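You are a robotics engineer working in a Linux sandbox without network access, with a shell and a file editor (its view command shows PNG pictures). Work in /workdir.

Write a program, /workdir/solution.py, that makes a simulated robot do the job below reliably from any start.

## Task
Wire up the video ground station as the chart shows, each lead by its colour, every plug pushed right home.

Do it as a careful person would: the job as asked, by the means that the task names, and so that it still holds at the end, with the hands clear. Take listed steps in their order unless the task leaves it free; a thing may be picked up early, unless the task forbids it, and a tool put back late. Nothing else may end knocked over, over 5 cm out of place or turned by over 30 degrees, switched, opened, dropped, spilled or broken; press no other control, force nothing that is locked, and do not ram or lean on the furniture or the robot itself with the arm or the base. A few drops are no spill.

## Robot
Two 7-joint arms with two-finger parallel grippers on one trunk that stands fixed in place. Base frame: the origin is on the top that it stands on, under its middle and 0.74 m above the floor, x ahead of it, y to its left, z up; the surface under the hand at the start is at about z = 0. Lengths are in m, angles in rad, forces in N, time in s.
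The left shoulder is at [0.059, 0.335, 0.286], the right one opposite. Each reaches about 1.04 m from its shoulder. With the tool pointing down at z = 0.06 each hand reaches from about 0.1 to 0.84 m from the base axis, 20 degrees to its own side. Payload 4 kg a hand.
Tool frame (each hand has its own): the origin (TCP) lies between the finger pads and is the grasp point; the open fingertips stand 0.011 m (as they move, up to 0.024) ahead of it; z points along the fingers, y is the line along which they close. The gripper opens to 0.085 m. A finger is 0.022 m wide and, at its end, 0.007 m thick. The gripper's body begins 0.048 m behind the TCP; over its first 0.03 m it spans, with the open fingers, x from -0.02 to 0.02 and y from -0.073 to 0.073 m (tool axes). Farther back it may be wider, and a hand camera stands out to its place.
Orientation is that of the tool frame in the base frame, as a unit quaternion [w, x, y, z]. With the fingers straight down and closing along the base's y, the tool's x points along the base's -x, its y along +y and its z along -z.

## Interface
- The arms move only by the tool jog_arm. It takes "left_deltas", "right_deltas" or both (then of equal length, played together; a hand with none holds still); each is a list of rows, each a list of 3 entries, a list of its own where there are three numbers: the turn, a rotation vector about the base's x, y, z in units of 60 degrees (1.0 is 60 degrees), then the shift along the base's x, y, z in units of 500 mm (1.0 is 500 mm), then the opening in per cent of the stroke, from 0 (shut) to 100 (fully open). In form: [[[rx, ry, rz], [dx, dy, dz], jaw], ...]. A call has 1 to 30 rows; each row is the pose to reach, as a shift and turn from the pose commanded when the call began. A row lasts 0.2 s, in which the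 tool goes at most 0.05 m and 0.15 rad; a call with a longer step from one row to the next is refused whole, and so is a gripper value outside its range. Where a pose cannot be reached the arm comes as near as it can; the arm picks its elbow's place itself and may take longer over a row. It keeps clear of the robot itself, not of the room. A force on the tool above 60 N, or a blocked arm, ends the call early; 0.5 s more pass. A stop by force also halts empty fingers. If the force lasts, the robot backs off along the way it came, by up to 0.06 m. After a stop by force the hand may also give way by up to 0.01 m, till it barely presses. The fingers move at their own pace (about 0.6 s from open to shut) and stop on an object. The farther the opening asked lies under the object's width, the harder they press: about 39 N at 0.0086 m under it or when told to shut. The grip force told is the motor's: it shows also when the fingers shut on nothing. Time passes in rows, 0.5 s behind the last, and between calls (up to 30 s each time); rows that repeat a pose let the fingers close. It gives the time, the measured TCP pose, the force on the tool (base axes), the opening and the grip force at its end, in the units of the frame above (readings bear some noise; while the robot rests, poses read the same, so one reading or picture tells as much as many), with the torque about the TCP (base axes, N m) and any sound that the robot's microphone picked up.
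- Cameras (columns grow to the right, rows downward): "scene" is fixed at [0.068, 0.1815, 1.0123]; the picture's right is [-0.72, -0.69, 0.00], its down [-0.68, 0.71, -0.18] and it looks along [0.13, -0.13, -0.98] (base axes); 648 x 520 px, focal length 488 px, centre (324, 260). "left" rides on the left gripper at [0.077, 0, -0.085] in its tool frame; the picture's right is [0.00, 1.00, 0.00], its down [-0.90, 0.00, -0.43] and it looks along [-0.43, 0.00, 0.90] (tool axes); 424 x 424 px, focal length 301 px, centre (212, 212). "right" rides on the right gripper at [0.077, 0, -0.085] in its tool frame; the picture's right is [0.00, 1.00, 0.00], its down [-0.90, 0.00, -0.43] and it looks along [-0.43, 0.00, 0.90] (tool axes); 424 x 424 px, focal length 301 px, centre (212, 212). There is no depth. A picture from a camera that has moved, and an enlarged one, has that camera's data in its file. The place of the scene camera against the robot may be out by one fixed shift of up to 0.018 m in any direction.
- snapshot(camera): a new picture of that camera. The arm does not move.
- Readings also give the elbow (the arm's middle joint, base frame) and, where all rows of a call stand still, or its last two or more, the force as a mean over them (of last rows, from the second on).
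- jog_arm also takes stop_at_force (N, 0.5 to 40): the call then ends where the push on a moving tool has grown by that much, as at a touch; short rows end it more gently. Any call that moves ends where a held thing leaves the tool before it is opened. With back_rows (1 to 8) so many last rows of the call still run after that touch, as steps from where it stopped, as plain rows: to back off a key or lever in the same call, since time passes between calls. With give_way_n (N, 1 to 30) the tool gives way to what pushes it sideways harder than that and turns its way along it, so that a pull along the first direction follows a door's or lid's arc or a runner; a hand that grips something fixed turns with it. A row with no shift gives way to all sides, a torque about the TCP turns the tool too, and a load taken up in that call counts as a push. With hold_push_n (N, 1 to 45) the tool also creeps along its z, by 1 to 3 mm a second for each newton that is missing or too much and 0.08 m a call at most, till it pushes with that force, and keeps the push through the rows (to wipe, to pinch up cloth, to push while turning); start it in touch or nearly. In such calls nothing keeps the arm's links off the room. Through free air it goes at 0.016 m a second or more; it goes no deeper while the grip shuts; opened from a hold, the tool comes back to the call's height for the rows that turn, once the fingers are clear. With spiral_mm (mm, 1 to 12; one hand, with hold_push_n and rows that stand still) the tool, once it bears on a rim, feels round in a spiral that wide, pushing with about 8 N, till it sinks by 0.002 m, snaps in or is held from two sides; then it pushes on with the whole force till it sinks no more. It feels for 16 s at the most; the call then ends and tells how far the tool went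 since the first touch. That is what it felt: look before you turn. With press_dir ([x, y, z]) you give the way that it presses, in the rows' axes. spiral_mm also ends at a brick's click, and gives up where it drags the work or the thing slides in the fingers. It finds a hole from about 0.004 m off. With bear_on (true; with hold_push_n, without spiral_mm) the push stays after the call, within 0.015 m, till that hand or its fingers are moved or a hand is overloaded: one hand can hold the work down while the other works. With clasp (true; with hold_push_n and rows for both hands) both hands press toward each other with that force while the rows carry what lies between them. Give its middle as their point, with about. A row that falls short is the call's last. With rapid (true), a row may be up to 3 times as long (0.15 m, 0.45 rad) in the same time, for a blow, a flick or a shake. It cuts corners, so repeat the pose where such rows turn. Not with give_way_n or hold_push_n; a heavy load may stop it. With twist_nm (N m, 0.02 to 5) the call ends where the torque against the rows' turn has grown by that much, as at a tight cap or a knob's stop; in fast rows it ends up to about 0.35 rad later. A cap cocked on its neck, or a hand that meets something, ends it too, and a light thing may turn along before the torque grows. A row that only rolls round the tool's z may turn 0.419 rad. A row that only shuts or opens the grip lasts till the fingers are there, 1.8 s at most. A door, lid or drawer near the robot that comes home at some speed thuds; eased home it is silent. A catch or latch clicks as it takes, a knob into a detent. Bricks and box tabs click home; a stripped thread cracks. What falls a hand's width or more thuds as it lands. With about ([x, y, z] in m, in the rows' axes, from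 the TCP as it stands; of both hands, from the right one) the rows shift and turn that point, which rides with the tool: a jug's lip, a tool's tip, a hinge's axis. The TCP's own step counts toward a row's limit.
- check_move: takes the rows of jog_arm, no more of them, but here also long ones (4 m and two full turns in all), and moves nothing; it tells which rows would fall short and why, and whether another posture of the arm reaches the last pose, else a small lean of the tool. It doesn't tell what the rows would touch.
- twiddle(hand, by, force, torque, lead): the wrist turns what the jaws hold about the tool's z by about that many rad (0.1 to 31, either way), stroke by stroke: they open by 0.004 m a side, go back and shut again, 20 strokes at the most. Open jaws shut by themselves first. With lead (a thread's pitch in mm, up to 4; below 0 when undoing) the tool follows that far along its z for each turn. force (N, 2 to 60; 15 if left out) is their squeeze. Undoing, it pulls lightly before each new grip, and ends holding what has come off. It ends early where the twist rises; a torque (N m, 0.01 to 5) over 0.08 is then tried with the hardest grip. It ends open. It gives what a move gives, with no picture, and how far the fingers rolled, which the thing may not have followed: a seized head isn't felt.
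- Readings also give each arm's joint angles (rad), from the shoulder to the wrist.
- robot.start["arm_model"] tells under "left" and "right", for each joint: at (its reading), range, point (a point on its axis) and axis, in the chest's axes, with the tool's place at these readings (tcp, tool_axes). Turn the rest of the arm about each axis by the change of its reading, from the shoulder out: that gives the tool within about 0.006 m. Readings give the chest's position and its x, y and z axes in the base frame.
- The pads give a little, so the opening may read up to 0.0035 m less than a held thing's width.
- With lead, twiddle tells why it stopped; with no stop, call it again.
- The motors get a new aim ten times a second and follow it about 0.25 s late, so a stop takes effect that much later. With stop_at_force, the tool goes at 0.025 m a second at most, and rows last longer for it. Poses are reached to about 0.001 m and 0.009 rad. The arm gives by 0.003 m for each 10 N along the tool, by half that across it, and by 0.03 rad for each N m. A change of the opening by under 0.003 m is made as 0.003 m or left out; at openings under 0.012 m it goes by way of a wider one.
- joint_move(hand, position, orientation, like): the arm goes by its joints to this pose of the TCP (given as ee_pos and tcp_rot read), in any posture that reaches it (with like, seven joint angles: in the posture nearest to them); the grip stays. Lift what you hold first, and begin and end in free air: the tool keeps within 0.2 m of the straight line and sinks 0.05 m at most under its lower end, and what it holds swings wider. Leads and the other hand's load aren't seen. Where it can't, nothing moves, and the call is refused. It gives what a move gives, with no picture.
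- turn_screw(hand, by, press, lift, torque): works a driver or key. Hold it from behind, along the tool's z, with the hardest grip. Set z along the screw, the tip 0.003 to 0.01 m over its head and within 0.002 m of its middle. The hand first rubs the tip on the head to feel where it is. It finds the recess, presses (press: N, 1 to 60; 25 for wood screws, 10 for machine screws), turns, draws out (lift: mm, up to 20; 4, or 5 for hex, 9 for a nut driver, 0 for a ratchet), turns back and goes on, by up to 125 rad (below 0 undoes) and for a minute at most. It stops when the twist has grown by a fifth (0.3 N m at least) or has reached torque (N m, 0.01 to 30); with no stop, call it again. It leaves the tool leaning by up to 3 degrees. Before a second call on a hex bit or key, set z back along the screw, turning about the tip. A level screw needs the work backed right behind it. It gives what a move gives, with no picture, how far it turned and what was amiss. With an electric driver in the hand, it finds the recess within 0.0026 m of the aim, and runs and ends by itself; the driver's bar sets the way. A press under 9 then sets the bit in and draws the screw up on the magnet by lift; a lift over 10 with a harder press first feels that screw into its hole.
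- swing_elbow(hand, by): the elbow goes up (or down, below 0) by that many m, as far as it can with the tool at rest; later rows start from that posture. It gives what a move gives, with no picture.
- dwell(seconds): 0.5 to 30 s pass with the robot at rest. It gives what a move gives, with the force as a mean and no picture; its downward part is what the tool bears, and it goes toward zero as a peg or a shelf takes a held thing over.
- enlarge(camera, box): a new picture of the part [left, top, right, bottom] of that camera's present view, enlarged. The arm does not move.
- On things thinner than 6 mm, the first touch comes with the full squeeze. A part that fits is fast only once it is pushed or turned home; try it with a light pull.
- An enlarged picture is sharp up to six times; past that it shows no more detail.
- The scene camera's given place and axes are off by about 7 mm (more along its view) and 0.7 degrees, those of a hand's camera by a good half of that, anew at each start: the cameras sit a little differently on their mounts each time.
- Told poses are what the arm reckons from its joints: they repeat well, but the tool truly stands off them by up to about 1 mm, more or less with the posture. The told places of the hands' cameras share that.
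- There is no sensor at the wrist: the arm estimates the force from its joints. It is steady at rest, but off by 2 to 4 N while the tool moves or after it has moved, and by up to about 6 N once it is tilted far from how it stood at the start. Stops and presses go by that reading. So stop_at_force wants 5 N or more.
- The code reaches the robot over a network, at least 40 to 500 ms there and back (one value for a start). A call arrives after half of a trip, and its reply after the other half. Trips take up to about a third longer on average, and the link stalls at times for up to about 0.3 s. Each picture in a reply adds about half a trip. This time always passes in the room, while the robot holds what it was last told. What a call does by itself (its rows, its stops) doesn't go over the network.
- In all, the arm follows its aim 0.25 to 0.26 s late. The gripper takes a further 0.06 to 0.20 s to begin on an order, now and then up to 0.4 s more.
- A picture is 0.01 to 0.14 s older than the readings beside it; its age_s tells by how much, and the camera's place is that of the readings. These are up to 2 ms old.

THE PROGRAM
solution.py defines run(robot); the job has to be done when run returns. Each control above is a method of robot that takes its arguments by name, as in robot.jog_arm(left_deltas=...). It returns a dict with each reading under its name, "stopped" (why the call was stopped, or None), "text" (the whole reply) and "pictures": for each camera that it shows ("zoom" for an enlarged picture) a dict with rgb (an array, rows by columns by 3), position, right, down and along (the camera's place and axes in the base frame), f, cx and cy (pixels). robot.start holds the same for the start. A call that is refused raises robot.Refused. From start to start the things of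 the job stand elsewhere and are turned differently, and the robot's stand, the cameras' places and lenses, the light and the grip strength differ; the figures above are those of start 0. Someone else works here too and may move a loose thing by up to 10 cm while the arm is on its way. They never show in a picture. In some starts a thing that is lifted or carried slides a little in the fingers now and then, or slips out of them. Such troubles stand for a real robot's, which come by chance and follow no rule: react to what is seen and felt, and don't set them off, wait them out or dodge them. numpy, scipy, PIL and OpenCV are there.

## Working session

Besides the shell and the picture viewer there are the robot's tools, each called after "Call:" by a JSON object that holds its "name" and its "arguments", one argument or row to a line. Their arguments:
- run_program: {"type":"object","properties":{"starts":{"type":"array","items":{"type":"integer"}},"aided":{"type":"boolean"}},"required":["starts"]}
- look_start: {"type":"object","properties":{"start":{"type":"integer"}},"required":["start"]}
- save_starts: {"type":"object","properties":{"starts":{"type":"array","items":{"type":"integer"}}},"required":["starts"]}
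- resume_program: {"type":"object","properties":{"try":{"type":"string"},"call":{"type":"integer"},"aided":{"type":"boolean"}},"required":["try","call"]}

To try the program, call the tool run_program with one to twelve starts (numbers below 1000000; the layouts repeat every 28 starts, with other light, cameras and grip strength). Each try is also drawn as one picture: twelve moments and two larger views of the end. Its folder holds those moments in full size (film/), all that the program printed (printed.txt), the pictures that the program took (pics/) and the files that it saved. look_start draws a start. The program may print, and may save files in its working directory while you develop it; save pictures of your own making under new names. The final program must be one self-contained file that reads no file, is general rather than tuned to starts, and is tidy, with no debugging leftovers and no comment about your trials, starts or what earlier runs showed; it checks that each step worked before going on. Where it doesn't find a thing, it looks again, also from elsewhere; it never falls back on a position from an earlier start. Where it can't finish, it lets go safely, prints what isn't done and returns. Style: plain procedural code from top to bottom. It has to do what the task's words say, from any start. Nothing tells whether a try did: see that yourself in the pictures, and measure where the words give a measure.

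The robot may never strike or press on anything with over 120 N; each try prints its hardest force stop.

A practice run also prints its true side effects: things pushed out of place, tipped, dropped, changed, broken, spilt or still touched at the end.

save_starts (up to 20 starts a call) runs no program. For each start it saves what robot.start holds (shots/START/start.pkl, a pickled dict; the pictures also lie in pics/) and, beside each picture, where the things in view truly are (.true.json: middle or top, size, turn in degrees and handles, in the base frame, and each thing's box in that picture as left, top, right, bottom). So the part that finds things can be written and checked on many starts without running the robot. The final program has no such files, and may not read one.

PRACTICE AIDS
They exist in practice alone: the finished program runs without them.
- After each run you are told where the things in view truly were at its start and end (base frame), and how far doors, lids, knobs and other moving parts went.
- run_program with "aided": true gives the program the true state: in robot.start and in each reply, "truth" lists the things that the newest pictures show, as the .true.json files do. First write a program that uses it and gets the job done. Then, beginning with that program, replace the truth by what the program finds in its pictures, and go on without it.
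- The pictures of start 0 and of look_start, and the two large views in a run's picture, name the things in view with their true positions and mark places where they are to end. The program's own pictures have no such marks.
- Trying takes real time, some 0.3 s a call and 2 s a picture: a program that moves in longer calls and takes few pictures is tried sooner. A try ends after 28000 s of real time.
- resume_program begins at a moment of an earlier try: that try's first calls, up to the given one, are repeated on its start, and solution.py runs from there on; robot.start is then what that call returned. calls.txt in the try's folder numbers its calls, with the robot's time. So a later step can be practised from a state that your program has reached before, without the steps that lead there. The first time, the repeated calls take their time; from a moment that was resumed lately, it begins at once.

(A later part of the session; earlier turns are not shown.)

```bash
cd /workdir && cat src/g_act.py
```

```text
# ---------------------------------------------------------------- poses and paths
# A hold is (the plug's centre in the tool frame, the tool's tilt against the plug).

def pinch_pose(point, yaw, tilt, clearance):
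    """The pose with the fingertips at the point, but their lowest corner no nearer to the table than the clearance."""
    angles = np.array([yaw, tilt, 0.0])
    tip = np.r_[point[:2], max(point[2], clearance + 0.011 * abs(np.sin(tilt)))]
    return np.r_[tip - FINGERTIP * tool_axes(np.r_[0, 0, 0, angles])[:, 2], angles]


def grip_pose(plug, tilt, along, rise, flip=0.0):
    """The pose that takes the plug by its sides, with the fingertips so far along it and above its underside."""
    yaw, pitch = heading(plug)
    tip = on_plug(plug, [along, 0, 0]) + (rise - 0.006 + 0.011 * abs(np.sin(tilt))) * UP
    return pinch_pose(tip, yaw + flip, tilt + pitch * np.cos(flip), 0.0012)


def hold_of(plug, pose):
    return (plug[0] - pose[:3]) @ tool_axes(pose), pose[4] - heading(plug)[1]


def held_plug(hold, pose):
    axes = tool_axes(pose)
    return pose[:3] + axes @ hold[0], axes @ turn("y", hold[1] - np.pi)


def holding(job, hold, centre, roll, yaw=0.0):
    """The pose that holds the plug level, with its centre and yaw given in the station frame."""
    angles = np.array([job["station"][3] + yaw, hold[1], roll])
    return np.r_[to_base(job["station"], centre) - tool_axes(np.r_[0, 0, 0, angles]) @ hold[0], angles]


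def backed(pose, distance):
    return moved(pose, -distance * tool_axes(pose)[:, 2])


def raised(job, pose, inward):
    """A pose from which the arm can swing: above this one, and by the share 'inward' nearer to the table's middle."""
    place = to_station(job["station"], pose[:3])
    place = place + inward * ([-0.13, 0.03, 0.0] - place) * [1, 0.4, 0]
    return np.r_[to_base(job["station"], np.r_[place[:2], 0.15]), pose[3:]]


def plugging_paths(job, plug, cables, index):
    """Ways from above the plug, by a grip and the lane in front of the station, into the socket and away.
    Gives the paths, their costs and their grips."""
    paths, costs, grips = [], [], []
    x, y, _ = to_station(job["station"], plug[0])
    socket, yaw = SOCKETS[index], wrap(heading(plug)[0] - job["station"][3])
    for tilt in (0.2, 0.42, 0.08, 0.58):
        options = [(tilt, -0.004, 0.0012), (tilt, -0.008, 0.0012), (tilt, -0.004, 0.0042)][:3 if tilt < 0.5 else 2]
        crowds = np.array([clutter(cables, grip_pose(plug, *option)) for option in options])
        grip_costs = np.where(crowds > 22 + 8 * job["setbacks"], np.inf, 0.04 * crowds + [0, 0.35, 0.45][:len(options)])
        dbg(job, 'clutter', tilt, crowds) if crowds.any() else None
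        if np.isinf(grip_costs).all():
            continue
        option = options[grip_costs.argmin()]
        grip = grip_pose(plug, *option)
        hold = hold_of(plug, grip)
        for spin, roll, (lane, inward) in itertools.product({yaw, yaw - 2 * np.pi * np.sign(yaw) * (abs(yaw) > 1.8)},
                                                            (0.0, 0.25, -0.25, 0.5, -0.5), ((-0.13, 0.2), (-0.08, 0.9))):
            grip = np.r_[grip[:3], job["station"][3] + spin, grip[4:]]
            via = holding(job, hold, [np.clip(x, -0.16, lane), y + 0.35 * (socket[1] - y), 0.075], 0.4 * roll, 0.6 * spin)
            front = holding(job, hold, [lane, socket[1], 0.075], roll)
            near, home = (holding(job, hold, socket + [depth, 0, 0], roll) for depth in (-0.044, -0.014))
            hover, away = backed(grip, 0.05), backed(home, 0.04)
            paths.append([raised(job, hover, inward), hover, grip, hover, via, front, near, home, away, raised(job, away, 0.8)])
            costs.append(grip_costs.min() + abs(tilt - 0.2) + 0.1 * abs(spin) + 0.8 * abs(roll) + 2 * lane)
            grips.append(option)
    return paths, costs, grips


def hoisting_paths(job, colour, plug, path, landing, side):
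    """Variants of a plugging path, with the hand turned in many ways, that lift the whole lead clear and lay it down
    in a bow to the given side, the other plug at the landing place. Gives the paths and their costs."""
    centre, level = hold_of(plug, path[2])
    start = np.clip(to_station(job["station"], plug[0]), [-0.19, -0.27, 0], [-0.11, 0.31, 0])
    bow = np.array([[0.025, 0, 0.04], [0.025, 0, 0], [-0.06, 0.01, -0.08], [-0.08, 0.06, -0.14], [-0.06, 0.09, -0.19]])

    def over(place, share, yaw, tilt, roll):
        nose = tilt - level
        height = share * (CABLE_LENGTHS[colour] + 0.04 + 0.045 * np.sin(nose))
        return holding(job, (centre, tilt), place + turn("z", yaw) @ [0.062 * np.cos(nose), 0, height], roll, yaw)

    paths, costs = [], []
    for lift, share, width in np.minimum(job["dice"].uniform([0.65, 0.75, 0.3], [1.25, 1.6, 1.7], (600, 3)), 1):
        first, second = job["dice"].uniform([[-0.8, 0.1, -0.5], [-0.5, 0.1, -0.5]], [[0.8, 0.7, 0.4], [1.0, 0.7, 0.65]])
        poses = [over(start + 0.03 * UP, lift, *first)]
        poses += [over(landing + offset * [width, width * side, share], share, *second) for offset in bow]
        paths.append(path[:4] + path[:1] + poses + path[5:])
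        costs.append(2 * (1 - lift) + 5 * (1 - share) + (1 - width) + 0.1 * np.abs([first, second]).sum())
    return paths, costs


def crosses_leads(job, colour, plug, index):
    """Whether a loose lead's other plug would be dragged through plugged-in leads on its way to its socket."""
    (other,) = set(WIRING[colour]) - {index}
    y, goal = to_station(job["station"], plug[0])[1], SOCKETS[other, 1]
    return other not in job["seated"] and any((SOCKETS[k, 1] - y) * (SOCKETS[k, 1] - goal) < 0 for k in job["seated"])


def landing_place(job, colour, index):
    """Where to lay a hoisted lead's other plug, and on which side of that place the socket of the held one is."""
    span = SOCKETS[list(WIRING[colour]), 1].sum() - 2 * SOCKETS[index, 1]
    wish = np.array([-0.115, SOCKETS[index, 1] + np.sign(span) * max(0.7 * abs(span), 0.065), 0])
    survey(job, wish)
    return free_places(job, colour, wish, 0.06)[0], -np.sign(span)


def handy_places(job, colour, plug, wish, radius, loops):
    """Up to three clear places near the wish from which a hand could take the plug to its socket."""
    survey(job, wish)
    places = []
    for place in free_places(job, colour, wish, radius, loops):
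        laid = plug_at(to_base(job["station"], place + [-0.005, 0, 0.006]), job["station"][3])
        paths, costs, _ = plugging_paths(job, laid, np.zeros((0, 3)), empty_sockets(job, colour)[0])
        if len(places) < 3 and np.linalg.norm(laid[0] - plug[0]) > 0.03 and plan(job, paths, costs):
            places.append(place)
    return places


# ---------------------------------------------------------------- handling plugs

def close_on(job, grip):
    """Go down to the grip and shut the fingers."""
    settle(job, backed(grip, 0.022))
    move(job, grip, step=0.008, stop_at_force=15)
    dbg(job, 'down', 1000 * (measured(job) - grip), reading(job, 'wrist_force'))
    if np.linalg.norm(measured(job)[:3] - grip[:3]) > 0.0045:
        raise Trouble("the fingers met something on the way down")
    move(job, job["pose"], jaw=SHUT)
    dbg(job, 'shut', reading(job, 'width'), 1000 * (measured(job) - grip), reading(job, 'wrist_force'))


def take(job, colour, plug, option, path):
    """From above, look at the plug once more and close the fingers on it. Gives the hold."""
    job["retreat"] = [path[1], path[0]]
    travel(job, path[1])
    seen, (share,) = fit_plug([look_closely(job, plug[0], 0.035)], colour, plug, [0.005, 0.005, 0.0002, 0.03, 0.003, 0.1])
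    dbg(job, 'hover', round(share, 2), 1000 * (seen[0] - plug[0]) @ plug[1], np.degrees(np.subtract(heading(seen), heading(plug))), truth=seen)
    if share < 0.5:
        raise Trouble("the plug is no longer where it was")
    grip = grip_pose(seen, *option)
    grip[3] = path[2][3] + wrap(grip[3] - path[2][3])
    close_on(job, grip)
    if not 0.0100 < reading(job, "width") < 0.0132:
        raise Trouble("the fingers did not close on the plug alone")
    job["retreat"] = []
    centre, tilt = hold_of(seen, measured(job))
    return centre * [1, 0, 1], tilt


def carry(job, *poses):
    travel(job, *poses, step=0.02)


def line_up(job, colour, hold, index):
    """Look at the held plug and the socket together. Gives the holds worth trying, the likeliest first,
    and the socket's place as it is seen."""
    pose = measured(job)
    plug = held_plug(hold, pose)
    view = look_closely(job, on_plug(plug, [0.012, 0, 0]), 0.04)
    fits = [fit_plug([view], colour, (on_plug(plug, [0, 0, rise]), plug[1]), [0.003, 0.001, 0.001, 0.02, 0.15, 0.01], 0.003)
            for rise in (0.0, 0.005, -0.005)]
    seen, (share,) = max(fits, key=lambda fit: fit[1][0] - 10 * np.linalg.norm(fit[0][0] - plug[0]))
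    sight = (plug[0] - view["position"]) / np.linalg.norm(plug[0] - view["position"])
    shift = seen[0] - plug[0]
    shift -= sight * (shift @ sight)
    nod = np.arcsin(seen[1][:, 0] @ plug[1][:, 2])
    slid = hold[0] + shift @ tool_axes(pose), hold[1] - np.sign(nod) * max(abs(nod) - 0.06, 0)
    holds = [slid, hold] if share > 0.55 + 60 * abs(shift[2]) else [hold, slid]
    pixel, score = socket_match(view, job["station"], index, 0.005)
    ray = view["axes"] @ np.r_[(pixel - view["centre"]) / view["f"], 1] @ turn("z", job["station"][3])
    eye = to_station(job["station"], view["position"])
    offset = (eye - ray * eye[0] / ray[0] - SOCKETS[index]) @ turn("x", pose[5]) * (score > 0.55)
    dbg(job, 'line_up', round(share, 2), 1000 * shift @ plug[1], round(np.degrees(nod), 1), round(score, 2), 1000 * offset[1:], truth=plug)
    return holds, SOCKETS[index] + turn("x", pose[5]) @ (offset * [0, 1, 0.5])


def push(job, end):
    """Push the held plug firmly toward the pose. Tells whether it snapped home."""
    reply = move(job, end, step=0.002, stop_at_force=30)
    dbg(job, 'push', round(1000 * np.linalg.norm(measured(job)[:3] - end[:3]), 1), reply.get('heard'), reading(job, 'wrist_force'), reading(job, 'width'))
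    return "snap" in str(reply.get("heard"))


def push_home(job, holds, index, socket, roll):
    """Push the plug in: higher or lower where its pin misses the hole, at another slant where it jams."""
    pin = 0.014 if index in VIDEO_SOCKETS else 0.009
    for hold in holds:
        lifts, nods = [0.0, 0.0025, -0.0025], [0.008, 0.048, -0.032, 0.088]
        while lifts and nods:
            centre = socket + turn("x", roll) @ [-0.014 - pin, 0, lifts[0] - (0.014 + pin) * nods[0]]
            start, end = (holding(job, (hold[0], hold[1] + nods[0]), centre + [depth, 0, 0], roll)
                          for depth in (-0.005, pin + 0.016))
            settle(job, start)
            if push(job, end):
                return
            depth = np.linalg.norm(measured(job)[:3] - start[:3]) - 0.005
            (lifts if depth < 0.003 else nods).pop(0)
            travel(job, start, step=0.004)
    raise Trouble("the plug did not go in")


def let_go(job, path):
    """Take the push off a seated plug, open the fingers and draw them back."""
    pose = measured(job)
    move(job, moved(pose, turn("z", job["station"][3]) @ [0.001, 0, 0]), step=0.006)
    dbg(job, 'eased', 1000 * (measured(job) - pose), reading(job, 'wrist_force'))
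    move(job, job["pose"], jaw=OPEN)
    dbg(job, 'opened', 1000 * (measured(job) - pose), reading(job, 'wrist_force'))
    travel(job, backed(pose, 0.04), step=0.015)
    travel(job, path[-1])


def plug_in(job, colour, plug, cables, index):
    """Take the plug to the socket and push it home. False if no hand can do that from where the plug lies."""
    paths, costs, grips = plugging_paths(job, plug, cables, index)
    landing = None # dbg(
    hoist = crosses_leads(job, colour, plug, index)
    if hoist:
        low = plan(job, paths, costs)
        if low is None:
            return False
        landing, side = landing_place(job, colour, index)
        paths, costs = hoisting_paths(job, colour, plug, paths[low[0]], landing, side)
        grips = [grips[low[0]]] * len(paths)
    choice = begin_path(job, paths, costs)
    dbg(job, 'plug_in', colour, index, len(paths), choice is not None and (job['hand'], grips[choice], paths[choice][2][3], paths[choice][-1][5]), landing, choice is not None and landing is not None and (paths[choice][6][2:], costs[choice]))
    if choice is None:
        return False
    path, roll = paths[choice], paths[choice][-1][5]
    hold = take(job, colour, plug, grips[choice], path)
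    way = path[3:-4] + [holding(job, hold, SOCKETS[index] + [-0.044, 0, 0], roll)]
    if hoist:
        carry(job, *way[:4])
        note(job, job["robot"].dwell(seconds=7))  # the hanging cable trails behind and straightens slowly
    carry(job, *way[4 * hoist:])
    holds, socket = line_up(job, colour, hold, index)
    push_home(job, holds, index, socket, roll)
    job["seated"][index] = colour
    let_go(job, path)
    return True


def press_again(job, index, plug):
    """Grip a plug that stands proud or askew in its socket, and push it home."""
    colour = job["seated"].pop(index)
    flat = plug_at([0, 0, 0.006], 0.0)
    centre = SOCKETS[index] + [min(to_station(job["station"], plug[0])[0], -0.014), 0, 0]
    holds, paths, costs = [], [], []
    for tilt, roll in itertools.product((0.2, 0.42), (0.0, 0.25, -0.25, 0.5, -0.5)):
        holds.append(hold_of(flat, grip_pose(flat, tilt, -0.004, 0.0012)))
        grip = holding(job, holds[-1], centre, roll)
        top = raised(job, backed(grip, 0.04), 0.8)
        paths.append([top, backed(grip, 0.04), grip, backed(grip, 0.04), top])
        costs.append(tilt + abs(roll) + 3 * abs(np.sin(roll) - plug[1][2, 1]))
    choice = begin_path(job, paths, costs)
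    job["seated"][index], job["doubt"] = colour, True
    if choice is not None:
        path = paths[choice]
        job["retreat"] = path[3:]
        travel(job, path[1])
        close_on(job, path[2])
        if reading(job, "width") < 0.010:
            raise Trouble("the fingers did not close on the plug")
        push(job, holding(job, holds[choice], SOCKETS[index] + [0.002, 0, 0], path[2][5]))
        let_go(job, path)
        job["retreat"] = []


def set_down(job, path):
    """Follow a path that ends: over the place, down, back up, away. The fingers open when they are down."""
    carry(job, *path[:-3])
    move(job, path[-3], step=0.01, stop_at_force=12)
    move(job, job["pose"], jaw=OPEN)
    travel(job, path[-2], step=0.015)
    travel(job, path[-1])


def shift_plug(job, colour, plug, cables, places):
    """Pick the plug up either way round and lay it down at one of the places. False if no hand can do that."""
    grips, paths, costs = [], [], []
    yaw = wrap(heading(plug)[0] - job["station"][3])
    for option in itertools.product((0.0, 0.3, -0.3, 0.6), (0.0, 0.01, -0.01), (0.0012,), (0.0, np.pi)):
        grip = grip_pose(plug, *option)
        crowd = clutter(cables, grip)
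        if crowd > 12 + 8 * job["setbacks"]:
            continue
        grip[3] = wrap(grip[3])
        centre = (plug[0] - grip[:3]) @ tool_axes(grip)
        for (rank, place), share, inward in itertools.product(enumerate(places), (1.0, 0.5), (0.2, 0.9)):
            angles = np.array([grip[3] - share * yaw, option[0], 0.0])
            down = np.r_[to_base(job["station"], place + 0.007 * UP) - tool_axes(np.r_[0, 0, 0, angles]) @ centre, angles]
            hover, over = backed(grip, 0.06), backed(down, 0.06)
            paths.append([raised(job, hover, inward), hover, grip, hover, over, down, over, raised(job, over, 0.2)])
            costs.append(0.04 * crowd + 0.5 * abs(option[0]) + 30 * abs(option[1]) + 0.4 * (abs(yaw) * (1 - share) + rank))
            grips.append(option)
    choice = begin_path(job, paths, costs)
    dbg(job, 'shift', colour, len(places), len(paths), choice is not None and (job['hand'], grips[choice], to_station(job['station'], paths[choice][5][:3])[:2]))
    if choice is None:
        return False
    take(job, colour, plug, grips[choice], paths[choice])
    set_down(job, paths[choice][3:])
    return True


def drag_plug(job, colour, plug, places):
    """Pull the plug to one of the places by a free stretch of its cable. False if no hand can do that."""
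    view = survey(job, to_station(job["station"], on_plug(plug, [-0.04, 0, 0])))
    track = trace_cable(view, colour, plug)
    maps = lead_maps(view)
    taken = (maps.pop(colour) > 0.4).astype(np.uint8)
    if len(track) > 1:
        cv2.polylines(taken, [project(view, [point for point, _, _ in track]).astype(np.int32)], False, 0, 6)
    taken[np.max(list(maps.values()), 0) > 0.4] = 2
    anchors = to_base(job["station"], SOCKETS[list(job["seated"].keys() & WIRING[colour])] - [0.037, 0, 0])
    room = np.stack(np.meshgrid(np.arange(-0.013, 0.014, 0.002), np.arange(-0.018, 0.019, 0.002),
                                FINGERTIP - np.array([0.002, 0.012, 0.025, 0.04])), -1).reshape(1, -1, 3)
    paths, costs = [], []
    for (point, yaw, length), flip, tilt in itertools.product(track[1:-2:2][:14], (0.0, np.pi), (0.0, 0.35, -0.35)):
        grip = pinch_pose(point * [1, 1, 0], wrap(yaw + flip), tilt, 0.0003)
        crowd = sample(view, taken, grip[:3] + room @ tool_axes(grip).T).mean()
        if crowd > 0.08 + 0.03 * job["setbacks"]:
            continue
        for (rank, target), share in itertools.product(enumerate(to_base(job["station"], places)), (1.0, 0.4)):
            way = (target - plug[0]) * [1, 1, 0] / np.linalg.norm((target - plug[0])[:2])
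            spin = np.clip(wrap(np.arctan2(way[1], way[0]) - yaw), -0.8, 0.8)
            down = pinch_pose(target + way * length * share, grip[3] + spin * share, tilt, 0.006)
            hover, over = backed(grip, 0.05), backed(down, 0.045)
            if any(np.linalg.norm(down[:2] - anchor[:2]) > CABLE_LENGTHS[colour] - length - 0.03 for anchor in anchors):
                continue
            paths.append([raised(job, hover, 0.6), hover, grip, hover, over, down, over, raised(job, over, 0.2)])
            costs.append(40 * crowd + 6 * length + abs(tilt) - 0.5 * share + 0.3 * rank)
    choice = begin_path(job, paths, costs)
    dbg(job, 'drag', colour, len(places), len(paths), choice is not None and (job['hand'], to_station(job['station'], paths[choice][2][:3])[:2], paths[choice][2][3:5], to_station(job['station'], paths[choice][5][:3])[:2], costs[choice]))
    if choice is None:
        return False
    path = paths[choice]
    job["retreat"] = [path[1], path[0]]
    travel(job, path[1])
    close_on(job, path[2])
    if reading(job, "width") > 0.0045:
        raise Trouble("the fingers did not close on the one cable alone")
    job["retreat"] = []
    set_down(job, path[3:])
    return True


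def lay_down(job, colour):
    """Lay what the hand carries on a clear place nearby."""
    pose = job["pose"]
    x, y, _ = to_station(job["station"], pose[:3])
    here = np.array([min(x, -0.08), y, 0.0])
    clear = np.r_[to_base(job["station"], here + max(pose[2], 0.06) * UP), pose[3:]]
    square = np.array([pose[3] + wrap(2 * (job["station"][3] - pose[3])) / 2, 0.2])
    paths = []
    for place, share in itertools.product(free_places(job, colour, here, 0.15) + [here], (0.0, 0.5, 1.0)):
        down = pinch_pose(to_base(job["station"], place), *(pose[3:5] + share * (square - pose[3:5])), 0.003)
        over = backed(down, 0.06)
        paths.append([pose, clear, over, down, over, raised(job, over, 0.2)])
    joints = np.tile(job["joints"][job["hand"]], (len(paths), 1))
    strains = np.r_[path_strain(job, job["hand"], joints, np.array(paths))[:-1], 0]
    set_down(job, paths[np.argmax(strains < 1)][1:])


def recover(job, colour):
    """After a mishap, put down whatever is carried and bring the hand up to where it can swing."""
    for _ in range(2):
        job["pose"] = measured(job)
        if job["jaw"] == SHUT and not job["retreat"] and reading(job, "width") > 0.001:
            with contextlib.suppress(Trouble):
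                lay_down(job, colour)
    if job["jaw"] == SHUT:
        move(job, job["pose"], jaw=OPEN)
    if job["pose"][2] < 0.14:
        hover = backed(job["pose"], 0.04)
        move(job, *(job["retreat"] or [hover, raised(job, hover, 0.6)]), step=0.02)
    job["retreat"] = []


# ---------------------------------------------------------------- the job

def clear_the_way(job, colour):
    """Lay one end of this lead aside, if both lie where the loops of other leads will cover them."""
    loops, wish = ASIDE[colour]
    found = search(job, colour, 2)[:2]
    if all(under_loop(to_station(job["station"], plug[0]), loops) for plug in found):
        for rough in sorted(found, key=lambda plug: plug[0][1]):
            places = handy_places(job, colour, rough, np.array(wish), 0.075, loops)
            plug, cables = measure(job, colour, rough)
            if plug and shift_plug(job, colour, plug, cables, places):
                return
        raise Trouble("the " + colour + " lead could not be laid aside")


def work_on(job, colour):
    """Plug in one end of this lead, or else bring an end to where it can be taken."""
    sockets, loops = empty_sockets(job, colour), finished_leads(job)
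    found = search(job, colour, len(sockets))
    places = [to_station(job["station"], plug[0]) for plug in found[:len(sockets)]]
    order = np.argsort([under_loop(place, loops) + abs(place[1] - SOCKETS[sockets[0], 1]) for place in places])
    by_cable = job["setbacks"] % 4 == 3
    ends = []
    for rough in [found[k] for k in order] + found[len(sockets):4]:
        plug, cables = measure(job, colour, rough)
        if plug and all(np.linalg.norm(plug[0] - other[0]) > 0.01 for other, _ in ends):
            ends.append((plug, cables))
            if not by_cable and any(plug_in(job, colour, plug, cables, index) for index in sockets):
                job["setbacks"] = -1
                return
        if len(ends) == len(sockets):
            break
    ends = ends or [(rough, None) for rough in found[:1]]
    targets = []
    for plug, cables in ends:
        near = to_station(job["station"], on_plug(plug, [-0.04, 0, 0]))
        targets.append(handy_places(job, colour, plug, near, 0.25, loops if len(sockets) == 2 else ()))
        targets[-1].append(np.array([-0.13, 0.5 * SOCKETS[sockets[0], 1], 0]))
        if not by_cable and cables is not None and shift_plug(job, colour, plug, cables, targets[-1]):
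            return
    if not any(drag_plug(job, colour, plug, places) for (plug, _), places in zip(ends, targets)):
        raise Trouble("no hand can get at the " + colour + " lead")


def inspect(job, colour):
    """Check all plugs that were put in, and press home those that stand proud."""
    for index, plug in check_sockets(job):
        press_again(job, index, plug)


def attempt(job, step, colour):
    """Do one step of the work on a lead. After a mishap, bring the hand to safety and give False."""
    try:
        step(job, colour)
        return True
    except (Trouble, job["robot"].Refused) as trouble:
        dbg(job, 'TROUBLE', colour, trouble)
        recover(job, colour)
        return False


def run(robot):
    job = new_job(robot)
    set_up(job)
    for colour in ASIDE:
        for job["setbacks"] in range(3):
            if attempt(job, clear_the_way, colour):
                break
    job["setbacks"] = 0
    tries = dict.fromkeys(WIRING, 0)
    for _ in range(60):
        waiting = [colour for colour in WIRING if empty_sockets(job, colour)]
        colour = min(waiting or WIRING, key=lambda colour: tries[colour] // 8)
        if job["doubt"] or not waiting:
            if attempt(job, inspect, colour) and not job["doubt"] and len(job["seated"]) == len(SOCKETS):
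                break
        else:
            tries[colour] += 1
            attempt(job, work_on, colour)
            job["setbacks"] += 1
    park(job)
    for colour in WIRING:
        for index in empty_sockets(job, colour):
            print("Not done: the", colour, "lead is not in the socket", SOCKET_NAMES[index])
```

```bash
cd /workdir && cat src/b_plan.py src/c_move.py src/z_dev.py
```

```text
# ---------------------------------------------------------------- arm model and planning

def forward(job, hand, joints):
    """For rows of joint angles: TCP, tool axes, and a point and the direction of each joint's axis."""
    model = job["model"][hand]
    rotation = np.tile(np.eye(3), (len(joints), 1, 1))
    shift = np.tile(job["chest"], (len(joints), 1))
    points, axes = [], []
    for point, axis, angle in zip(np.array(model["point"]), np.array(model["axis"]), (joints - model["at"]).T):
        points.append(rotation @ point + shift)
        axes.append(rotation @ axis)
        rotation = rotation @ Rotation.from_rotvec(np.outer(angle, axis / np.linalg.norm(axis))).as_matrix()
        shift = points[-1] - rotation @ point
    return (rotation @ model["tcp"] + shift, rotation @ np.transpose(model["tool_axes"]),
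            np.stack(points, 1), np.stack(axes, 1))


def step_towards(job, hand, joints, poses):
    """The smallest change of the joints toward the poses, as the arm's controller makes it, and the error before."""
    tcp, axes, points, directions = forward(job, hand, joints)
    jacobian = np.concatenate([np.cross(directions, tcp[:, None] - points), directions], 2)
    spin = Rotation.from_matrix(tool_axes(poses) @ axes.transpose(0, 2, 1)).as_rotvec()
    error = np.hstack([poses[:, :3] - tcp, spin])
    normal = jacobian.transpose(0, 2, 1) @ jacobian + 1e-5 * np.eye(6)
    change = (jacobian @ np.linalg.solve(normal, error[..., None]))[..., 0]
    change /= np.maximum(1, np.abs(change).max(1, keepdims=True) / 0.4)
    return joints + change, np.linalg.norm(error, axis=1)


def strain(job, hand, joints, leeway=0.0):
    """How near each posture is to a joint limit or an obstacle: 0 is easy, 1 or more is not allowed."""
    tcp, axes, points, _ = forward(job, hand, joints)
    shoulder, elbow, wrist = points[:, 1], points[:, 3], points[:, 5]
    links = [shoulder + (elbow - shoulder) * k for k in (0.4, 0.6, 0.8, 1.0)]
    links += [elbow + (wrist - elbow) * k for k in (0.25, 0.5, 0.75, 1.0)]
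    links = np.stack(links, 1)
    balls = tcp[:, None] + HAND_BALLS[:, :3] @ axes.transpose(0, 2, 1)
    hand_gap = (free_space(job, balls) - HAND_BALLS[:, 3]).min(1) - leeway
    link_gap = free_space(job, links).min(1) - 0.055
    table_gap = (balls[..., 2] - HAND_BALLS[:, 3])[:, HAND_BALLS[:, 2] < 0].min(1)
    limits = np.array(job["model"][hand]["range"])
    margin = np.minimum(joints - limits[:, 0], limits[:, 1] - joints).min(1)
    margin = np.minimum(margin, joints[:, 3] - 0.25)
    return np.max([(0.012 - hand_gap) / 0.01, (0.05 - link_gap) / 0.04, (0.012 - table_gap) / 0.01,
                   (0.3 - margin) / 0.21, np.zeros(len(joints))], 0)


def path_strain(job, hand, joints, paths):
    """The worst strain when the arm, from these postures, follows these paths of poses."""
    worst = np.zeros(len(joints))
    for leg in range(1, paths.shape[1]):
        way = paths[:, leg] - paths[:, leg - 1]
        count = int(max(np.abs(way[:, :3]).max() / 0.025, np.abs(way[:, 3:]).max() / 0.12)) + 1
        for k in range(1, count + 1):
            live = np.flatnonzero(worst < 1)
            if not len(live):
                return worst
            poses = paths[live, leg - 1] + way[live] * k / count
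            joints = joints.copy()
            for _ in range(2):
                joints[live], error = step_towards(job, hand, joints[live], poses)
            worst[live] = np.max([worst[live], strain(job, hand, joints[live]), error > 0.03], 0)
    return worst


def swing_strain(job, hand, start, ends):
    """The worst strain on the straight way in joint space, with the fingers well above the table."""
    worst = np.zeros(len(ends))
    for k in np.linspace(0.05, 0.95, 19):
        joints = start + (ends - start) * k
        low = forward(job, hand, joints)[0][:, 2] < 0.09
        worst = np.max([worst, strain(job, hand, joints, min(0.016, 0.08 * k)), low], 0)
    return worst


def postures(job, hand, poses):
    """Joint angles that reach the poses with the elbow in various places, and the pose that each belongs to."""
    side = 1 if hand == "right" else -1
    leans = np.array([-1.3, -0.8, -0.35, 0.1, 0.6, 1.2])
    which = np.repeat(np.arange(len(poses)), len(leans))
    lean = np.tile(leans, len(poses)) * side
    shoulder = job["chest"] + job["model"][hand]["point"][1]
    wrist = (poses[:, :3] - 0.309 * tool_axes(poses)[..., 2] - shoulder)[which]
    heading = np.arctan2(wrist[:, 1], wrist[:, 0])
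    joints = np.tile([0.0, 0.45, 0.0, 1.7, 0.0, 1.0, 0.0], (len(which), 1))
    joints[:, 0], joints[:, 2] = side * (heading + lean), side * lean
    joints[:, 6] = np.pi + side * (poses[which, 3] - heading)
    for _ in range(16):
        joints, error = step_towards(job, hand, joints, poses[which])
    return wrap(joints[error < 0.002]), which[error < 0.002]


def plan(job, paths, costs, hands=HANDS):
    """The cheapest way to follow one of the paths: (index of the path, hand, postures to swing through).
    After setbacks the costs are blurred, so that the same thing is not tried over and over."""
    paths, costs = np.array(paths), costs + 0.4 * np.clip(job["setbacks"] - 1, 0, 3) * job["dice"].random(len(costs))
    best, best_cost = None, np.inf
    for batch, hand in itertools.product(np.split(costs.argsort(), range(40, len(costs), 40)), hands):
        if not len(batch) or costs[batch[0]] > best_cost - 0.2:
            break
        joints, which = postures(job, hand, paths[batch, 0])
        roomy = strain(job, hand, joints, 0.018) < 1
        if not roomy.any():
            continue
        joints, which = joints[roomy], batch[which[roomy]]
        worst = np.maximum(strain(job, hand, joints, 0.018), path_strain(job, hand, joints, paths[which]))
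        joints, which, worst = joints[worst < 1], which[worst < 1], worst[worst < 1]
        if not len(which):
            continue
        now = job["joints"][hand]
        direct = swing_strain(job, hand, now, joints) < 1
        by_home = (swing_strain(job, hand, HOME, joints) < 1) & (swing_strain(job, hand, now, HOME[None]) < 1)
        cost = costs[which] + worst ** 2 + 0.03 * np.abs(joints - now).sum(1) + 0.15 * (hand != job["hand"])
        cost += np.where(direct, 0, np.where(by_home, 0.2, np.inf))
        k = cost.argmin()
        if cost[k] < best_cost:
            best, best_cost = (which[k], hand, [joints[k]] if direct[k] else [HOME, joints[k]]), cost[k]
    return best


# ---------------------------------------------------------------- moving

def note(job, reply):
    """Keep the readings of a reply."""
    job["reply"] = reply
    job["doubt"] |= "pop" in str(reply.get("heard"))
    job["joints"] = {hand: np.array(reply[hand + "_joint angles"]) for hand in HANDS}
    return reply


def reading(job, name):
    return np.array(job["reply"][job["hand"] + "_" + name])


def measured(job):
    """The working hand's measured pose, with its yaw taken near the commanded one."""
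    axes = Rotation.from_quat(np.roll(reading(job, "tcp_rot"), -1)).as_matrix() @ turn("y", np.pi)
    yaw, roll, pitch = Rotation.from_matrix(axes).as_euler("ZXY")
    return np.r_[reading(job, "ee_pos"), job["pose"][3] + wrap(yaw - job["pose"][3]), -pitch, roll]


def move(job, *poses, jaw=None, step=0.04, **options):
    """Take the working hand through the poses; returns the last reply, also where a touch ends the move."""
    job["jaw"] = job["jaw"] if jaw is None else jaw
    rows, last = [], job["pose"]
    for pose in poses:
        way = pose - last
        count = int(max(np.linalg.norm(way[:3]) / step, np.abs(way[3:]).sum() / 0.11)) + 1
        rows += [last + way * k / count for k in range(1, count + 1)]
        last = pose
    for first in range(0, len(rows), 26):
        start, part = job["pose"], np.array(rows[first:first + 26])
        spins = Rotation.from_matrix(tool_axes(part) @ tool_axes(start).T).as_rotvec() / np.radians(60)
        deltas = [[spin.tolist(), shift.tolist(), job["jaw"]] for spin, shift in zip(spins, (part - start)[:, :3] / 0.5)]
        reply = note(job, job["robot"].jog_arm(**{job["hand"] + "_deltas": deltas}, **options))
        job["pose"] = part[-1]
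        if reply["stopped"]:
            job["pose"] = measured(job)
            break
    return reply


def travel(job, *poses, **options):
    """A move through free air, which has to arrive."""
    reply = move(job, *poses, **options)
    job["pose"] = measured(job)
    if reply["stopped"] or np.linalg.norm(job["pose"][:3] - poses[-1][:3]) > 0.02:
        raise Trouble(reply["stopped"] or "the hand fell short of its goal")


def settle(job, pose):
    """Travel to the pose, and make up for what the arm lacks there."""
    for _ in range(3):
        travel(job, pose, step=0.015)
        if np.abs((job["pose"] - pose) * [1, 1, 1, 0.08, 0.08, 0.05]).max() < 0.0006:
            break


def swing(job, goal):
    """Take the working arm to a posture along a straight line in joint space."""
    hand = job["hand"]
    start = job["joints"][hand]
    count = int(np.abs(goal - start)[:6].max() / 1.0) + 1
    for k in range(1, count + 1):
        joints = start + (goal - start) * k / count
        tcp, axes, _, _ = forward(job, hand, joints[None])
        quaternion = np.roll(Rotation.from_matrix(axes[0]).as_quat(), 1)
        reply = note(job, job["robot"].joint_move(hand=hand, position=tcp[0].tolist(),
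                                                  orientation=quaternion.tolist(), like=joints.tolist()))
        job["pose"] = measured(job)
        if reply["stopped"]:
            raise Trouble(reply["stopped"])


def park(job):
    """Fold the working arm up, out of the other's way."""
    hand = job["hand"]
    now = job["joints"][hand]
    goal = PARKED.copy()
    goal[6] = np.round(now[6] / PARKED[6]) * PARKED[6]
    if swing_strain(job, hand, now, goal[None])[0] >= 1:
        swing(job, HOME)
        goal = PARKED
    swing(job, goal)


def begin_path(job, paths, costs, hands=HANDS):
    """Bring a hand to the first pose of the best path that it can follow; returns that path's index, or None."""
    found = plan(job, paths, costs, hands)
    if found is None:
        return None
    index, hand, stops = found
    if hand != job["hand"]:
        park(job)
        job["hand"] = hand
    for joints in stops:
        swing(job, joints)
    job["pose"] = np.array(paths[index][0])
    job["pose"] = measured(job)
    job["station"] = job["stations"].get(hand, job["station"])
    return index




import pickle as _pk, time as _tm
np.set_printoptions(precision=3, suppress=True, linewidth=250, legacy='1.25')
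_out = []
class _Log:
    def __init__(s, r):
        s.r, s.start, s.Refused, s.n, s.log, s.truth = r, r.start, r.Refused, 0, [], []
        s.keep('start', {}, r.start)
    def keep(s, name, kw, rep):
        rep = dict(rep)
        if rep.get('pictures'):
            s.truth = rep.get('truth') or []
            rep['pictures'] = {k: {a: (cv2.imencode('.png', b, [16, 1])[1] if a == 'rgb' else b) for a, b in p.items()} for k, p in rep['pictures'].items()}
        s.log.append((name, kw, rep))
    def __getattr__(s, name):
        def call(**kw):
            s.n += 1
            try: rep = getattr(s.r, name)(**kw)
            except s.r.Refused as e:
                s.log.append((name, kw, {'refused': str(e)})); _out.append('   REFUSED %d %s %s' % (s.n, name, e)); raise
            s.keep(name, kw, rep)
            if rep.get('heard') and 'snap' not in str(rep.get('heard')) or rep.get('stopped') and 'stop_at_force' not in kw:
                _out.append('   # %d %s %s | %s' % (s.n, name, rep.get('heard'), (rep.get('stopped') or '')[:110]))
            return rep
        return call
_run = run
_jobs = []
def dbg(job, *a, truth=None):
    s = '[%d] ' % job['robot'].n + ' '.join(str(x) for x in a).replace('array', '')
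    T = [t for t in job['robot'].truth if 'plug' in t['name']]
    if truth is not None and T:
        t = min(T, key=lambda t: np.linalg.norm(truth[0] - t['centre']))
        e = 1000 * ((truth[0] - t['centre']) @ truth[1] + [0.0025 * ('video' in t['name']), 0, 0])
        s += ' ERR %s yaw %.1f pitch %.1f (tilt %s)' % (e.round(1), np.degrees(wrap(heading(truth)[0] - np.radians(t.get('yaw', 0) + 90))), np.degrees(heading(truth)[1]), t.get('tilt'))
    _out.append(s)
    _jobs.append((job['robot'].n, a[0], {k: (dict(v) if isinstance(v, dict) else v) for k, v in job.items() if k in ('hand', 'seated', 'station', 'stations', 'mounts', 'pose', 'joints', 'hold')}, {h: c['table'] for h, c in job['cameras'].items()}, truth))
def run(robot):
    L = _Log(robot); t = _tm.time()
    try: _run(L)
    finally:
        print('real time', round(_tm.time() - t), 'calls', L.n, 'troubles', sum('TROUBLE' in s for s in _out))
        _pk.dump(L.log, open('log.pkl', 'wb')); _pk.dump(_jobs, open('jobs.pkl', 'wb')); open('dbg.txt', 'w').write('\n'.join(_out) + '\n')
```

```bash
cd /workdir && cat src/d_cam.py src/e_plug.py
```

```text
# ---------------------------------------------------------------- pictures

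def remount(picture, error):
    """The picture as a view, with the camera's place corrected by the error of its mount."""
    axes = np.column_stack([picture["right"], picture["down"], picture["along"]])
    return {"rgb": picture["rgb"], "f": picture["f"], "centre": np.array([picture["cx"], picture["cy"]]),
            "position": picture["position"] + axes @ error[:3],
            "axes": axes @ Rotation.from_rotvec(error[3:6]).as_matrix()}


def project(view, points):
    local = (np.asarray(points) - view["position"]) @ view["axes"]
    return view["centre"] + view["f"] * local[..., :2] / np.maximum(local[..., 2:], 1e-3)


def sample(view, image, points, outside=0):
    """An image's values where a two-dimensional array of points appears in the view."""
    pixels = (project(view, points) - 0.5).astype(np.float32)
    return cv2.remap(image, pixels[..., 0], pixels[..., 1], cv2.INTER_LINEAR, borderValue=outside)


def grid(origin, across, down, columns, rows):
    return origin + np.arange(columns)[:, None] * across + np.arange(rows)[:, None, None] * down


def raw_picture(job):
    return job["robot"].snapshot(camera=job["hand"])["pictures"][job["hand"]]


def as_view(job, picture):
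    return dict(remount(picture, job["mounts"][job["hand"]]), table=job["cameras"][job["hand"]]["table"])


def look(job):
    return as_view(job, raw_picture(job))


def look_closely(job, point, radius):
    """An enlarged view of what lies within the radius round the point."""
    pose = measured(job)
    local = (point - pose[:3]) @ tool_axes(pose)
    camera = job["cameras"][job["hand"]]
    size = camera["rgb"].shape[0]
    half = np.clip(camera["f"] * radius / np.linalg.norm(local - camera["position"]), size / 12, size / 2)
    centre = np.clip(project(camera, local), half, size - half)
    box = [int(value) for value in np.r_[centre - half, centre - half + int(2 * half)]]
    box[2:] = [box[0] + int(2 * half), box[1] + int(2 * half)]
    return as_view(job, job["robot"].enlarge(camera=job["hand"], box=box)["pictures"]["zoom"])


def table_colour(job, views):
    """The usual colour of the table in front of the station."""
    points = grid(np.array([-0.25, -0.3, 0]), np.array([0.004, 0, 0]), np.array([0, 0.004, 0]), 58, 170)
    colours = np.vstack([sample(view, view["rgb"], to_base(job["station"], points)).reshape(-1, 3) for view in views])
    return np.median(colours[colours.min(1) > 15], 0)


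# ---------------------------------------------------------------- the station

def socket_match(view, station, index, reach):
    """Where a socket appears near its expected place, and how well it matches."""
    pitch = 0.0003
    half = 36 if index in VIDEO_SOCKETS else 18
    radius = np.hypot(*np.mgrid[-half:half + 1, -half:half + 1]) * pitch
    side = half + int(reach / pitch)
    corner = SOCKETS[index] + np.array([0, 1, 1]) * side * pitch
    face = grid(corner, np.array([0, -pitch, 0]), np.array([0, 0, -pitch]), 2 * side + 1, 2 * side + 1)
    patch = sample(view, view["rgb"].astype(np.float32), to_base(station, face))
    if index in VIDEO_SOCKETS:
        image, shape = patch[..., 1] - patch[..., 2], (radius < 0.008) & (radius > 0.0025)
    else:
        image, shape = patch.mean(2), np.abs(radius - 0.0036) < 0.0005
    scores = cv2.matchTemplate(image, cv2.GaussianBlur(shape.astype(np.float32), (0, 0), 2), cv2.TM_CCOEFF_NORMED)
    _, score, _, (column, row) = cv2.minMaxLoc(scores)
    inside = 0 < min(row, column) and max(row, column) < len(scores) - 1
    return project(view, to_base(station, face[row + half, column + half])), score * inside


def socket_sightings(view, station, reach):
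    """(socket, pixel) for each socket that is plainly seen."""
    sightings = []
    for index, pixel in enumerate(project(view, to_base(station, SOCKETS))):
        if np.all(np.abs(pixel - view["centre"]) < view["centre"] - 15):
            pixel, score = socket_match(view, station, index, reach)
            if score > (0.8 if index in VIDEO_SOCKETS else 0.62):
                sightings.append((index, pixel))
    return sightings


def guess_station(view):
    """The station pose that puts its four yellow video sockets on yellow spots of the view."""
    rgb = view["rgb"].astype(np.float32)
    yellow = np.minimum(rgb[..., 0], rgb[..., 1]) - rgb[..., 2]
    spots = np.sqrt(np.maximum(cv2.GaussianBlur(yellow, (0, 0), 2.5) - cv2.GaussianBlur(yellow, (0, 0), 8), 0))
    origins = grid(np.array([0.26, -0.15, 0.0]), np.array([0.002, 0, 0]), np.array([0, 0.002, 0]), 150, 200)
    guesses = []
    for yaw in np.arange(-0.2, 0.201, 0.01):
        score = sum(sample(view, spots, origins + turn("z", yaw) @ SOCKETS[index]) for index in VIDEO_SOCKETS)
        guesses.append((score.max(), np.r_[origins[np.unravel_index(score.argmax(), score.shape)], yaw]))
    guesses.sort(key=lambda guess: -guess[0])
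    return max((station for _, station in guesses[:12]), key=lambda station: len(socket_sightings(view, station, 0.005)))


def adjust(pictures, station, reach):
    """Fit the camera's mount and the station's pose to the sockets in the pictures; also how many fit."""
    values = np.r_[np.zeros(6), station]
    for reach in (reach, 0.004):
        seen = [socket_sightings(remount(picture, values), values[6:], reach) for picture in pictures]

        def residuals(values):
            sockets = to_base(values[6:], SOCKETS)
            errors = [project(remount(picture, values), sockets[index]) - pixel
                      for picture, sightings in zip(pictures, seen) for index, pixel in sightings]
            priors = np.r_[values[:3] / 0.012, values[3:6] / 0.02, values[8] / 0.001, (values[6:] - station) / 0.1]
            return np.concatenate([priors] + errors)

        fit = least_squares(residuals, values, loss="soft_l1", f_scale=0.5, x_scale=0.001)
        values = fit.x
    return values[:6], values[6:], int((np.linalg.norm(fit.fun[11:].reshape(-1, 2), axis=1) < 1.2).sum())


def find_station(job):
    """Look ahead from above the table's near edge until the row of sockets is recognised."""
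    for y in (0.1, -0.05, 0.2):
        paths = [[aim(np.array([0.41, y, 0.05]), 0.44, 0.38, 0.0, tilt)] for tilt in (0.35, 0.25, 0.15)]
        if begin_path(job, paths, [0, 0.3, 0.6]) is None:
            continue
        picture = raw_picture(job)
        _, station, count = adjust([picture], guess_station(remount(picture, np.zeros(6))), 0.006)
        if count >= 4:
            job["station"] = station
            return
    raise Trouble("the ground station was not found")


def calibrate(job, hand):
    """Measure the station and the camera's mount with this hand, from several directions."""
    station, pictures = job["station"], []
    side = 1 if hand == "left" else -1
    for y, yaw, distance in ((0.15, 0.0, 0.24), (0.05, 0.65, 0.27), (0.05, -0.6, 0.27), (-0.1, 0.0, 0.26),
                             (0.1, 0.3, 0.3), (0.0, -0.3, 0.3), (0.2, 0.0, 0.34)):
        options = list(itertools.product((0.35, 0.2, 0.05), (0.0, -0.06 * side, -0.12 * side)))
        paths = [[aim(to_base(station, [0, y + aside, 0.048]), distance, 0.38, station[3] + yaw, tilt)]
                 for tilt, aside in options]
        if begin_path(job, paths, [2 * (0.35 - tilt) + 4 * abs(aside) for tilt, aside in options], [hand]) is not None:
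            pictures.append(raw_picture(job))
        if len(pictures) >= 4:
            mount, fitted, count = adjust(pictures, station, 0.012)
            if count >= 14:
                job["mounts"][hand], job["stations"][hand], job["station"] = mount, fitted, fitted
                pose = measured(job)
                camera = remount(pictures[-1], mount)
                camera["position"] = (camera["position"] - pose[:3]) @ tool_axes(pose)
                camera["axes"] = tool_axes(pose).T @ camera["axes"]
                camera["table"] = table_colour(job, [remount(picture, mount) for picture in pictures])
                job["cameras"][hand] = camera
                return
    raise Trouble("the " + hand + " camera could not make out the sockets")


def set_up(job):
    """Park the left arm, find the station and calibrate both hands on it."""
    rows = [[[0, 0, 0], [0, 0, 0], OPEN]]
    note(job, job["robot"].jog_arm(left_deltas=rows, right_deltas=rows))
    park(job)
    job["hand"] = "right"
    find_station(job)
    for hand in ("right", "left"):
        calibrate(job, hand)


def new_job(robot):
    job = {"robot": robot, "model": robot.start["arm_model"], "chest": np.array(robot.start["chest position"]),
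           "hand": "left", "pose": np.zeros(6), "jaw": OPEN, "mounts": {}, "cameras": {}, "stations": {},
           "station": np.array([0.36, 0.1, 0.0, 0.0]), "seated": {}, "doubt": False, "retreat": [],
           "setbacks": 0, "dice": np.random.default_rng(0)}
    note(job, robot.start)
    return job


# ---------------------------------------------------------------- plugs
# A plug is (centre of its body, axes), with x along the pin.

def plug_at(centre, yaw):
    return np.array(centre, float), turn("z", yaw)


def heading(plug):
    """The plug's yaw, and its pitch with nose up above zero."""
    along = plug[1][:, 0]
    return np.arctan2(along[1], along[0]), np.arcsin(along[2])


def on_plug(plug, points):
    return plug[0] + np.asarray(points) @ plug[1].T


def hidden(job, view, points):
    """Whether the fingers, the station, the room or the robot's foot stand between the camera and each point."""
    right, down = np.moveaxis(project(view, points) - view["centre"], -1, 0) / view["f"]
    towards = view["position"] - points
    towards /= towards[..., 2:]
    blocked = [free_space(job, points + towards * rise) < (0.005 if rise == 0.04 else 0.001)
               for rise in (0, 0.007, 0.04, 0.075, 0.15, 0.19)]
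    blocked.append(to_station(job["station"], points)[..., 0] > 0.09)
    return np.any(blocked, 0) | (down > 0.11) & (np.abs(right) < 0.1 + 0.75 * down)


def lead_maps(view):
    """For each lead, an image that is near 1 where it has that lead's colour and near 0 on the table."""
    logs = np.log(cv2.GaussianBlur(view["rgb"].astype(np.float32), (0, 0), 0.6) + 4) - np.log(view["table"] + 4).astype(np.float32)
    light = np.log(view["rgb"].max(2).astype(np.float32) + 4)
    small = cv2.resize(view["rgb"].max(2), None, fx=0.25, fy=0.25, interpolation=cv2.INTER_AREA)
    window = 2 * int(view["f"] / 60) + 1
    light -= np.log(cv2.resize(cv2.medianBlur(small, window), light.shape[::-1]).astype(np.float32) + 4)
    tint = np.dstack([logs[..., 0] - logs[..., 1], logs[..., 1] - logs[..., 2], 0.7 * np.maximum(light, 0)])
    tints = np.array(list(LEAD_TINTS.values()), np.float32)
    lengths = np.linalg.norm(tints, axis=1)
    share = tint @ tints.T / lengths
    best = (share == share.max(2, keepdims=True)) & (share > 0.8 * np.linalg.norm(tint, axis=2, keepdims=True))
    maps = np.clip((share / lengths - 0.2) / 0.4, 0, 1) * best * (view["rgb"].max(2, keepdims=True) > 45)
    return {colour: np.ascontiguousarray(maps[..., k]) for k, colour in enumerate(LEAD_TINTS)}


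def plug_kernel(yaw, pitch):
    """Weights that give 1 on a plug's outline from above and far less on a cable or a broad patch."""
    y, x = np.mgrid[-0.033:0.0331:pitch, -0.033:0.0331:pitch]
    along, across = x * np.cos(yaw) + y * np.sin(yaw), np.abs(y * np.cos(yaw) - x * np.sin(yaw))
    parts = (((np.abs(along) < 0.013) & (across < 0.0055), 0.8),
             ((np.abs(along + 0.021) < 0.005) & (across < 0.0025), 0.2),
             ((np.abs(along + 0.004) < 0.02) & (np.abs(across - 0.013) < 0.003), -0.7),
             ((np.abs(along - 0.025) < 0.005) & (across < 0.006), -0.25),
             ((np.abs(along + 0.023) < 0.003) & (np.abs(across - 0.008) < 0.002), -0.1))
    return sum(part * weight / part.sum() for part, weight in parts).astype(np.float32)


def spot_plugs(job, view, colour, centre, half):
    """(score, plug) for whatever looks like a loose plug of this colour in a square of the table, best first."""
    pitch = 0.0015
    size = int(2 * half / pitch)
    points = grid(np.r_[centre[:2] - half, 0.007], np.array([pitch, 0, 0]), np.array([0, pitch, 0]), size, size)
    image = sample(view, lead_maps(view)[colour], points)
    image[image > 0] *= ~hidden(job, view, points[image > 0])
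    yaws = np.linspace(-np.pi, np.pi, 32, endpoint=False)
    scores = np.array([cv2.filter2D(image, -1, plug_kernel(yaw, pitch), borderType=cv2.BORDER_CONSTANT) for yaw in yaws])
    best, found = scores.max(0), []
    while best.max() > 0.42 and len(found) < 6:
        row, column = np.unravel_index(best.argmax(), best.shape)
        plug = plug_at(np.r_[points[row, column, :2], 0.006], yaws[scores[:, row, column].argmax()])
        found.append((best.max(), plug))
        best[np.linalg.norm((points - plug[0]) @ plug[1] / [0.028, 0.011, 1], axis=2) < 1] = 0
    return found


def plug_shape():
    """Points on the rounded body and on the cone behind it, in the plug's frame."""
    ball = np.array([p for p in itertools.product((0, 0.5, 1), repeat=3) if max(p) == 1])
    ball = 0.002 * ball / np.linalg.norm(ball, axis=1, keepdims=True)
    body = np.vstack([(ball + [0.012, 0.004, 0.004]) * signs for signs in itertools.product((-1, 1), repeat=3)])
    angles = np.linspace(0, 2 * np.pi, 24, endpoint=False)
    cone = np.vstack([np.column_stack([np.full(24, x), radius * np.cos(angles), radius * np.sin(angles)])
                      for x, radius in ((-0.014, CONE[0]), (-0.023, CONE[1]))])
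    return body, cone


def outline(view, plug):
    """Points of the plug (in its frame) that lie on its outline in the view, and the outward directions there."""
    scale = view["f"] / np.linalg.norm(plug[0] - view["position"])
    hulls, points, normals = [], [], []
    for part in plug_shape():
        pixels = project(view, on_plug(plug, part)).astype(np.float32)
        order = cv2.convexHull(pixels, returnPoints=False)[:, 0]
        order = np.r_[order, order[0]]
        hulls.append(pixels[order[:-1]])
        sides = np.diff(pixels[order], axis=0)
        run = np.r_[0, np.cumsum(np.linalg.norm(sides, axis=1))]
        places = np.arange(0, run[-1], 0.0008 * scale)
        side = sides[np.searchsorted(run, places, "right") - 1]
        points.append(np.column_stack([np.interp(places, run, values) for values in part[order].T]))
        normals.append(side[:, ::-1] * [1, -1] / np.linalg.norm(side, axis=1, keepdims=True))
    points, normals = np.vstack(points), np.vstack(normals)
    beyond = project(view, on_plug(plug, points)) + normals * 0.0008 * scale
    keep = np.all([[cv2.pointPolygonTest(hull, pixel, False) < 0 for pixel in beyond.tolist()] for hull in hulls], 0)
    for x, radius in ((-0.026, 0.0032), (0.018, 0.0036)):
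        keep &= np.linalg.norm(beyond - project(view, on_plug(plug, [x, 0, 0])), axis=1) > radius * scale
    return points[keep], normals[keep], scale


def find_edges(view, image, plug, reach):
    """Along the outline's normals, where the image falls off most steeply, and how much to trust each place."""
    points, normals, scale = outline(view, plug)
    steps = np.arange(-reach, reach + 1e-6, 0.00005)
    rays = project(view, on_plug(plug, points))[:, None] + normals[:, None] * steps[:, None] * scale
    pixels = (rays - 0.5).astype(np.float32)
    profiles = cv2.remap(image, pixels[..., 0], pixels[..., 1], cv2.INTER_LINEAR, borderMode=cv2.BORDER_REPLICATE)
    fall = -np.gradient(cv2.GaussianBlur(profiles, (0, 1), 3), axis=1)
    best = (fall * np.exp(-0.5 * (steps / reach) ** 2)).argmax(1)
    strength = fall[np.arange(len(best)), best]
    trust = np.clip(strength / (0.4 * np.percentile(strength, 75) + 1e-6), 0, 1) * (np.abs(steps[best]) < 0.9 * reach)
    return points, normals / scale, rays[np.arange(len(best)), best], trust


def fit_plug(views, colour, guess, spread, reach=0.004):
    """Fit the plug's outline to the views. The spread tells how far it may shift and turn (in its own axes)
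    from the guess. Gives the plug and, for each view, the share of its outline that was found."""
    images = [(view["rgb"] / view["table"] @ LEAD_CONTRASTS[colour]).astype(np.float32) for view in views]
    spread = np.r_[spread, 0.0003, np.full(2 * len(views), 0.0002 if len(views) > 1 else 1e-6)]

    def placed(values):
        change = values * spread
        return on_plug(guess, change[:3]), guess[1] @ Rotation.from_rotvec(change[3:6]).as_matrix()

    def misses(values):
        plug, swell, nudges = placed(values), values[6] * spread[6], (values * spread)[7:].reshape(-1, 2)
        return [((project(view, on_plug(plug, points) + view["axes"][:, :2] @ nudge) - pixels) * normals).sum(1) + swell
                for view, nudge, (points, normals, pixels, _) in zip(views, nudges, edges)]

    values = np.zeros(len(spread))
    for reach in (reach, 0.7 * reach, 0.002, 0.0012, 0.001):
        edges = [find_edges(view, image, placed(values), reach) for view, image in zip(views, images)]
        trust = np.concatenate([edge[3] for edge in edges])
        for _ in range(4):
            miss = np.concatenate(misses(values))
            slopes = np.column_stack([np.concatenate(misses(values + step)) - miss for step in 0.01 * np.eye(len(values))]) / 0.01
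            weighted = slopes.T * trust / (1 + (miss / (0.2 * reach)) ** 2) / 0.0005 ** 2
            values = values - np.linalg.solve(weighted @ slopes + np.eye(len(values)), weighted @ miss + values)
    return placed(values), [np.mean((np.abs(miss) < 0.0004) & (edge[3] > 0.5)) for miss, edge in zip(misses(values), edges)]
```

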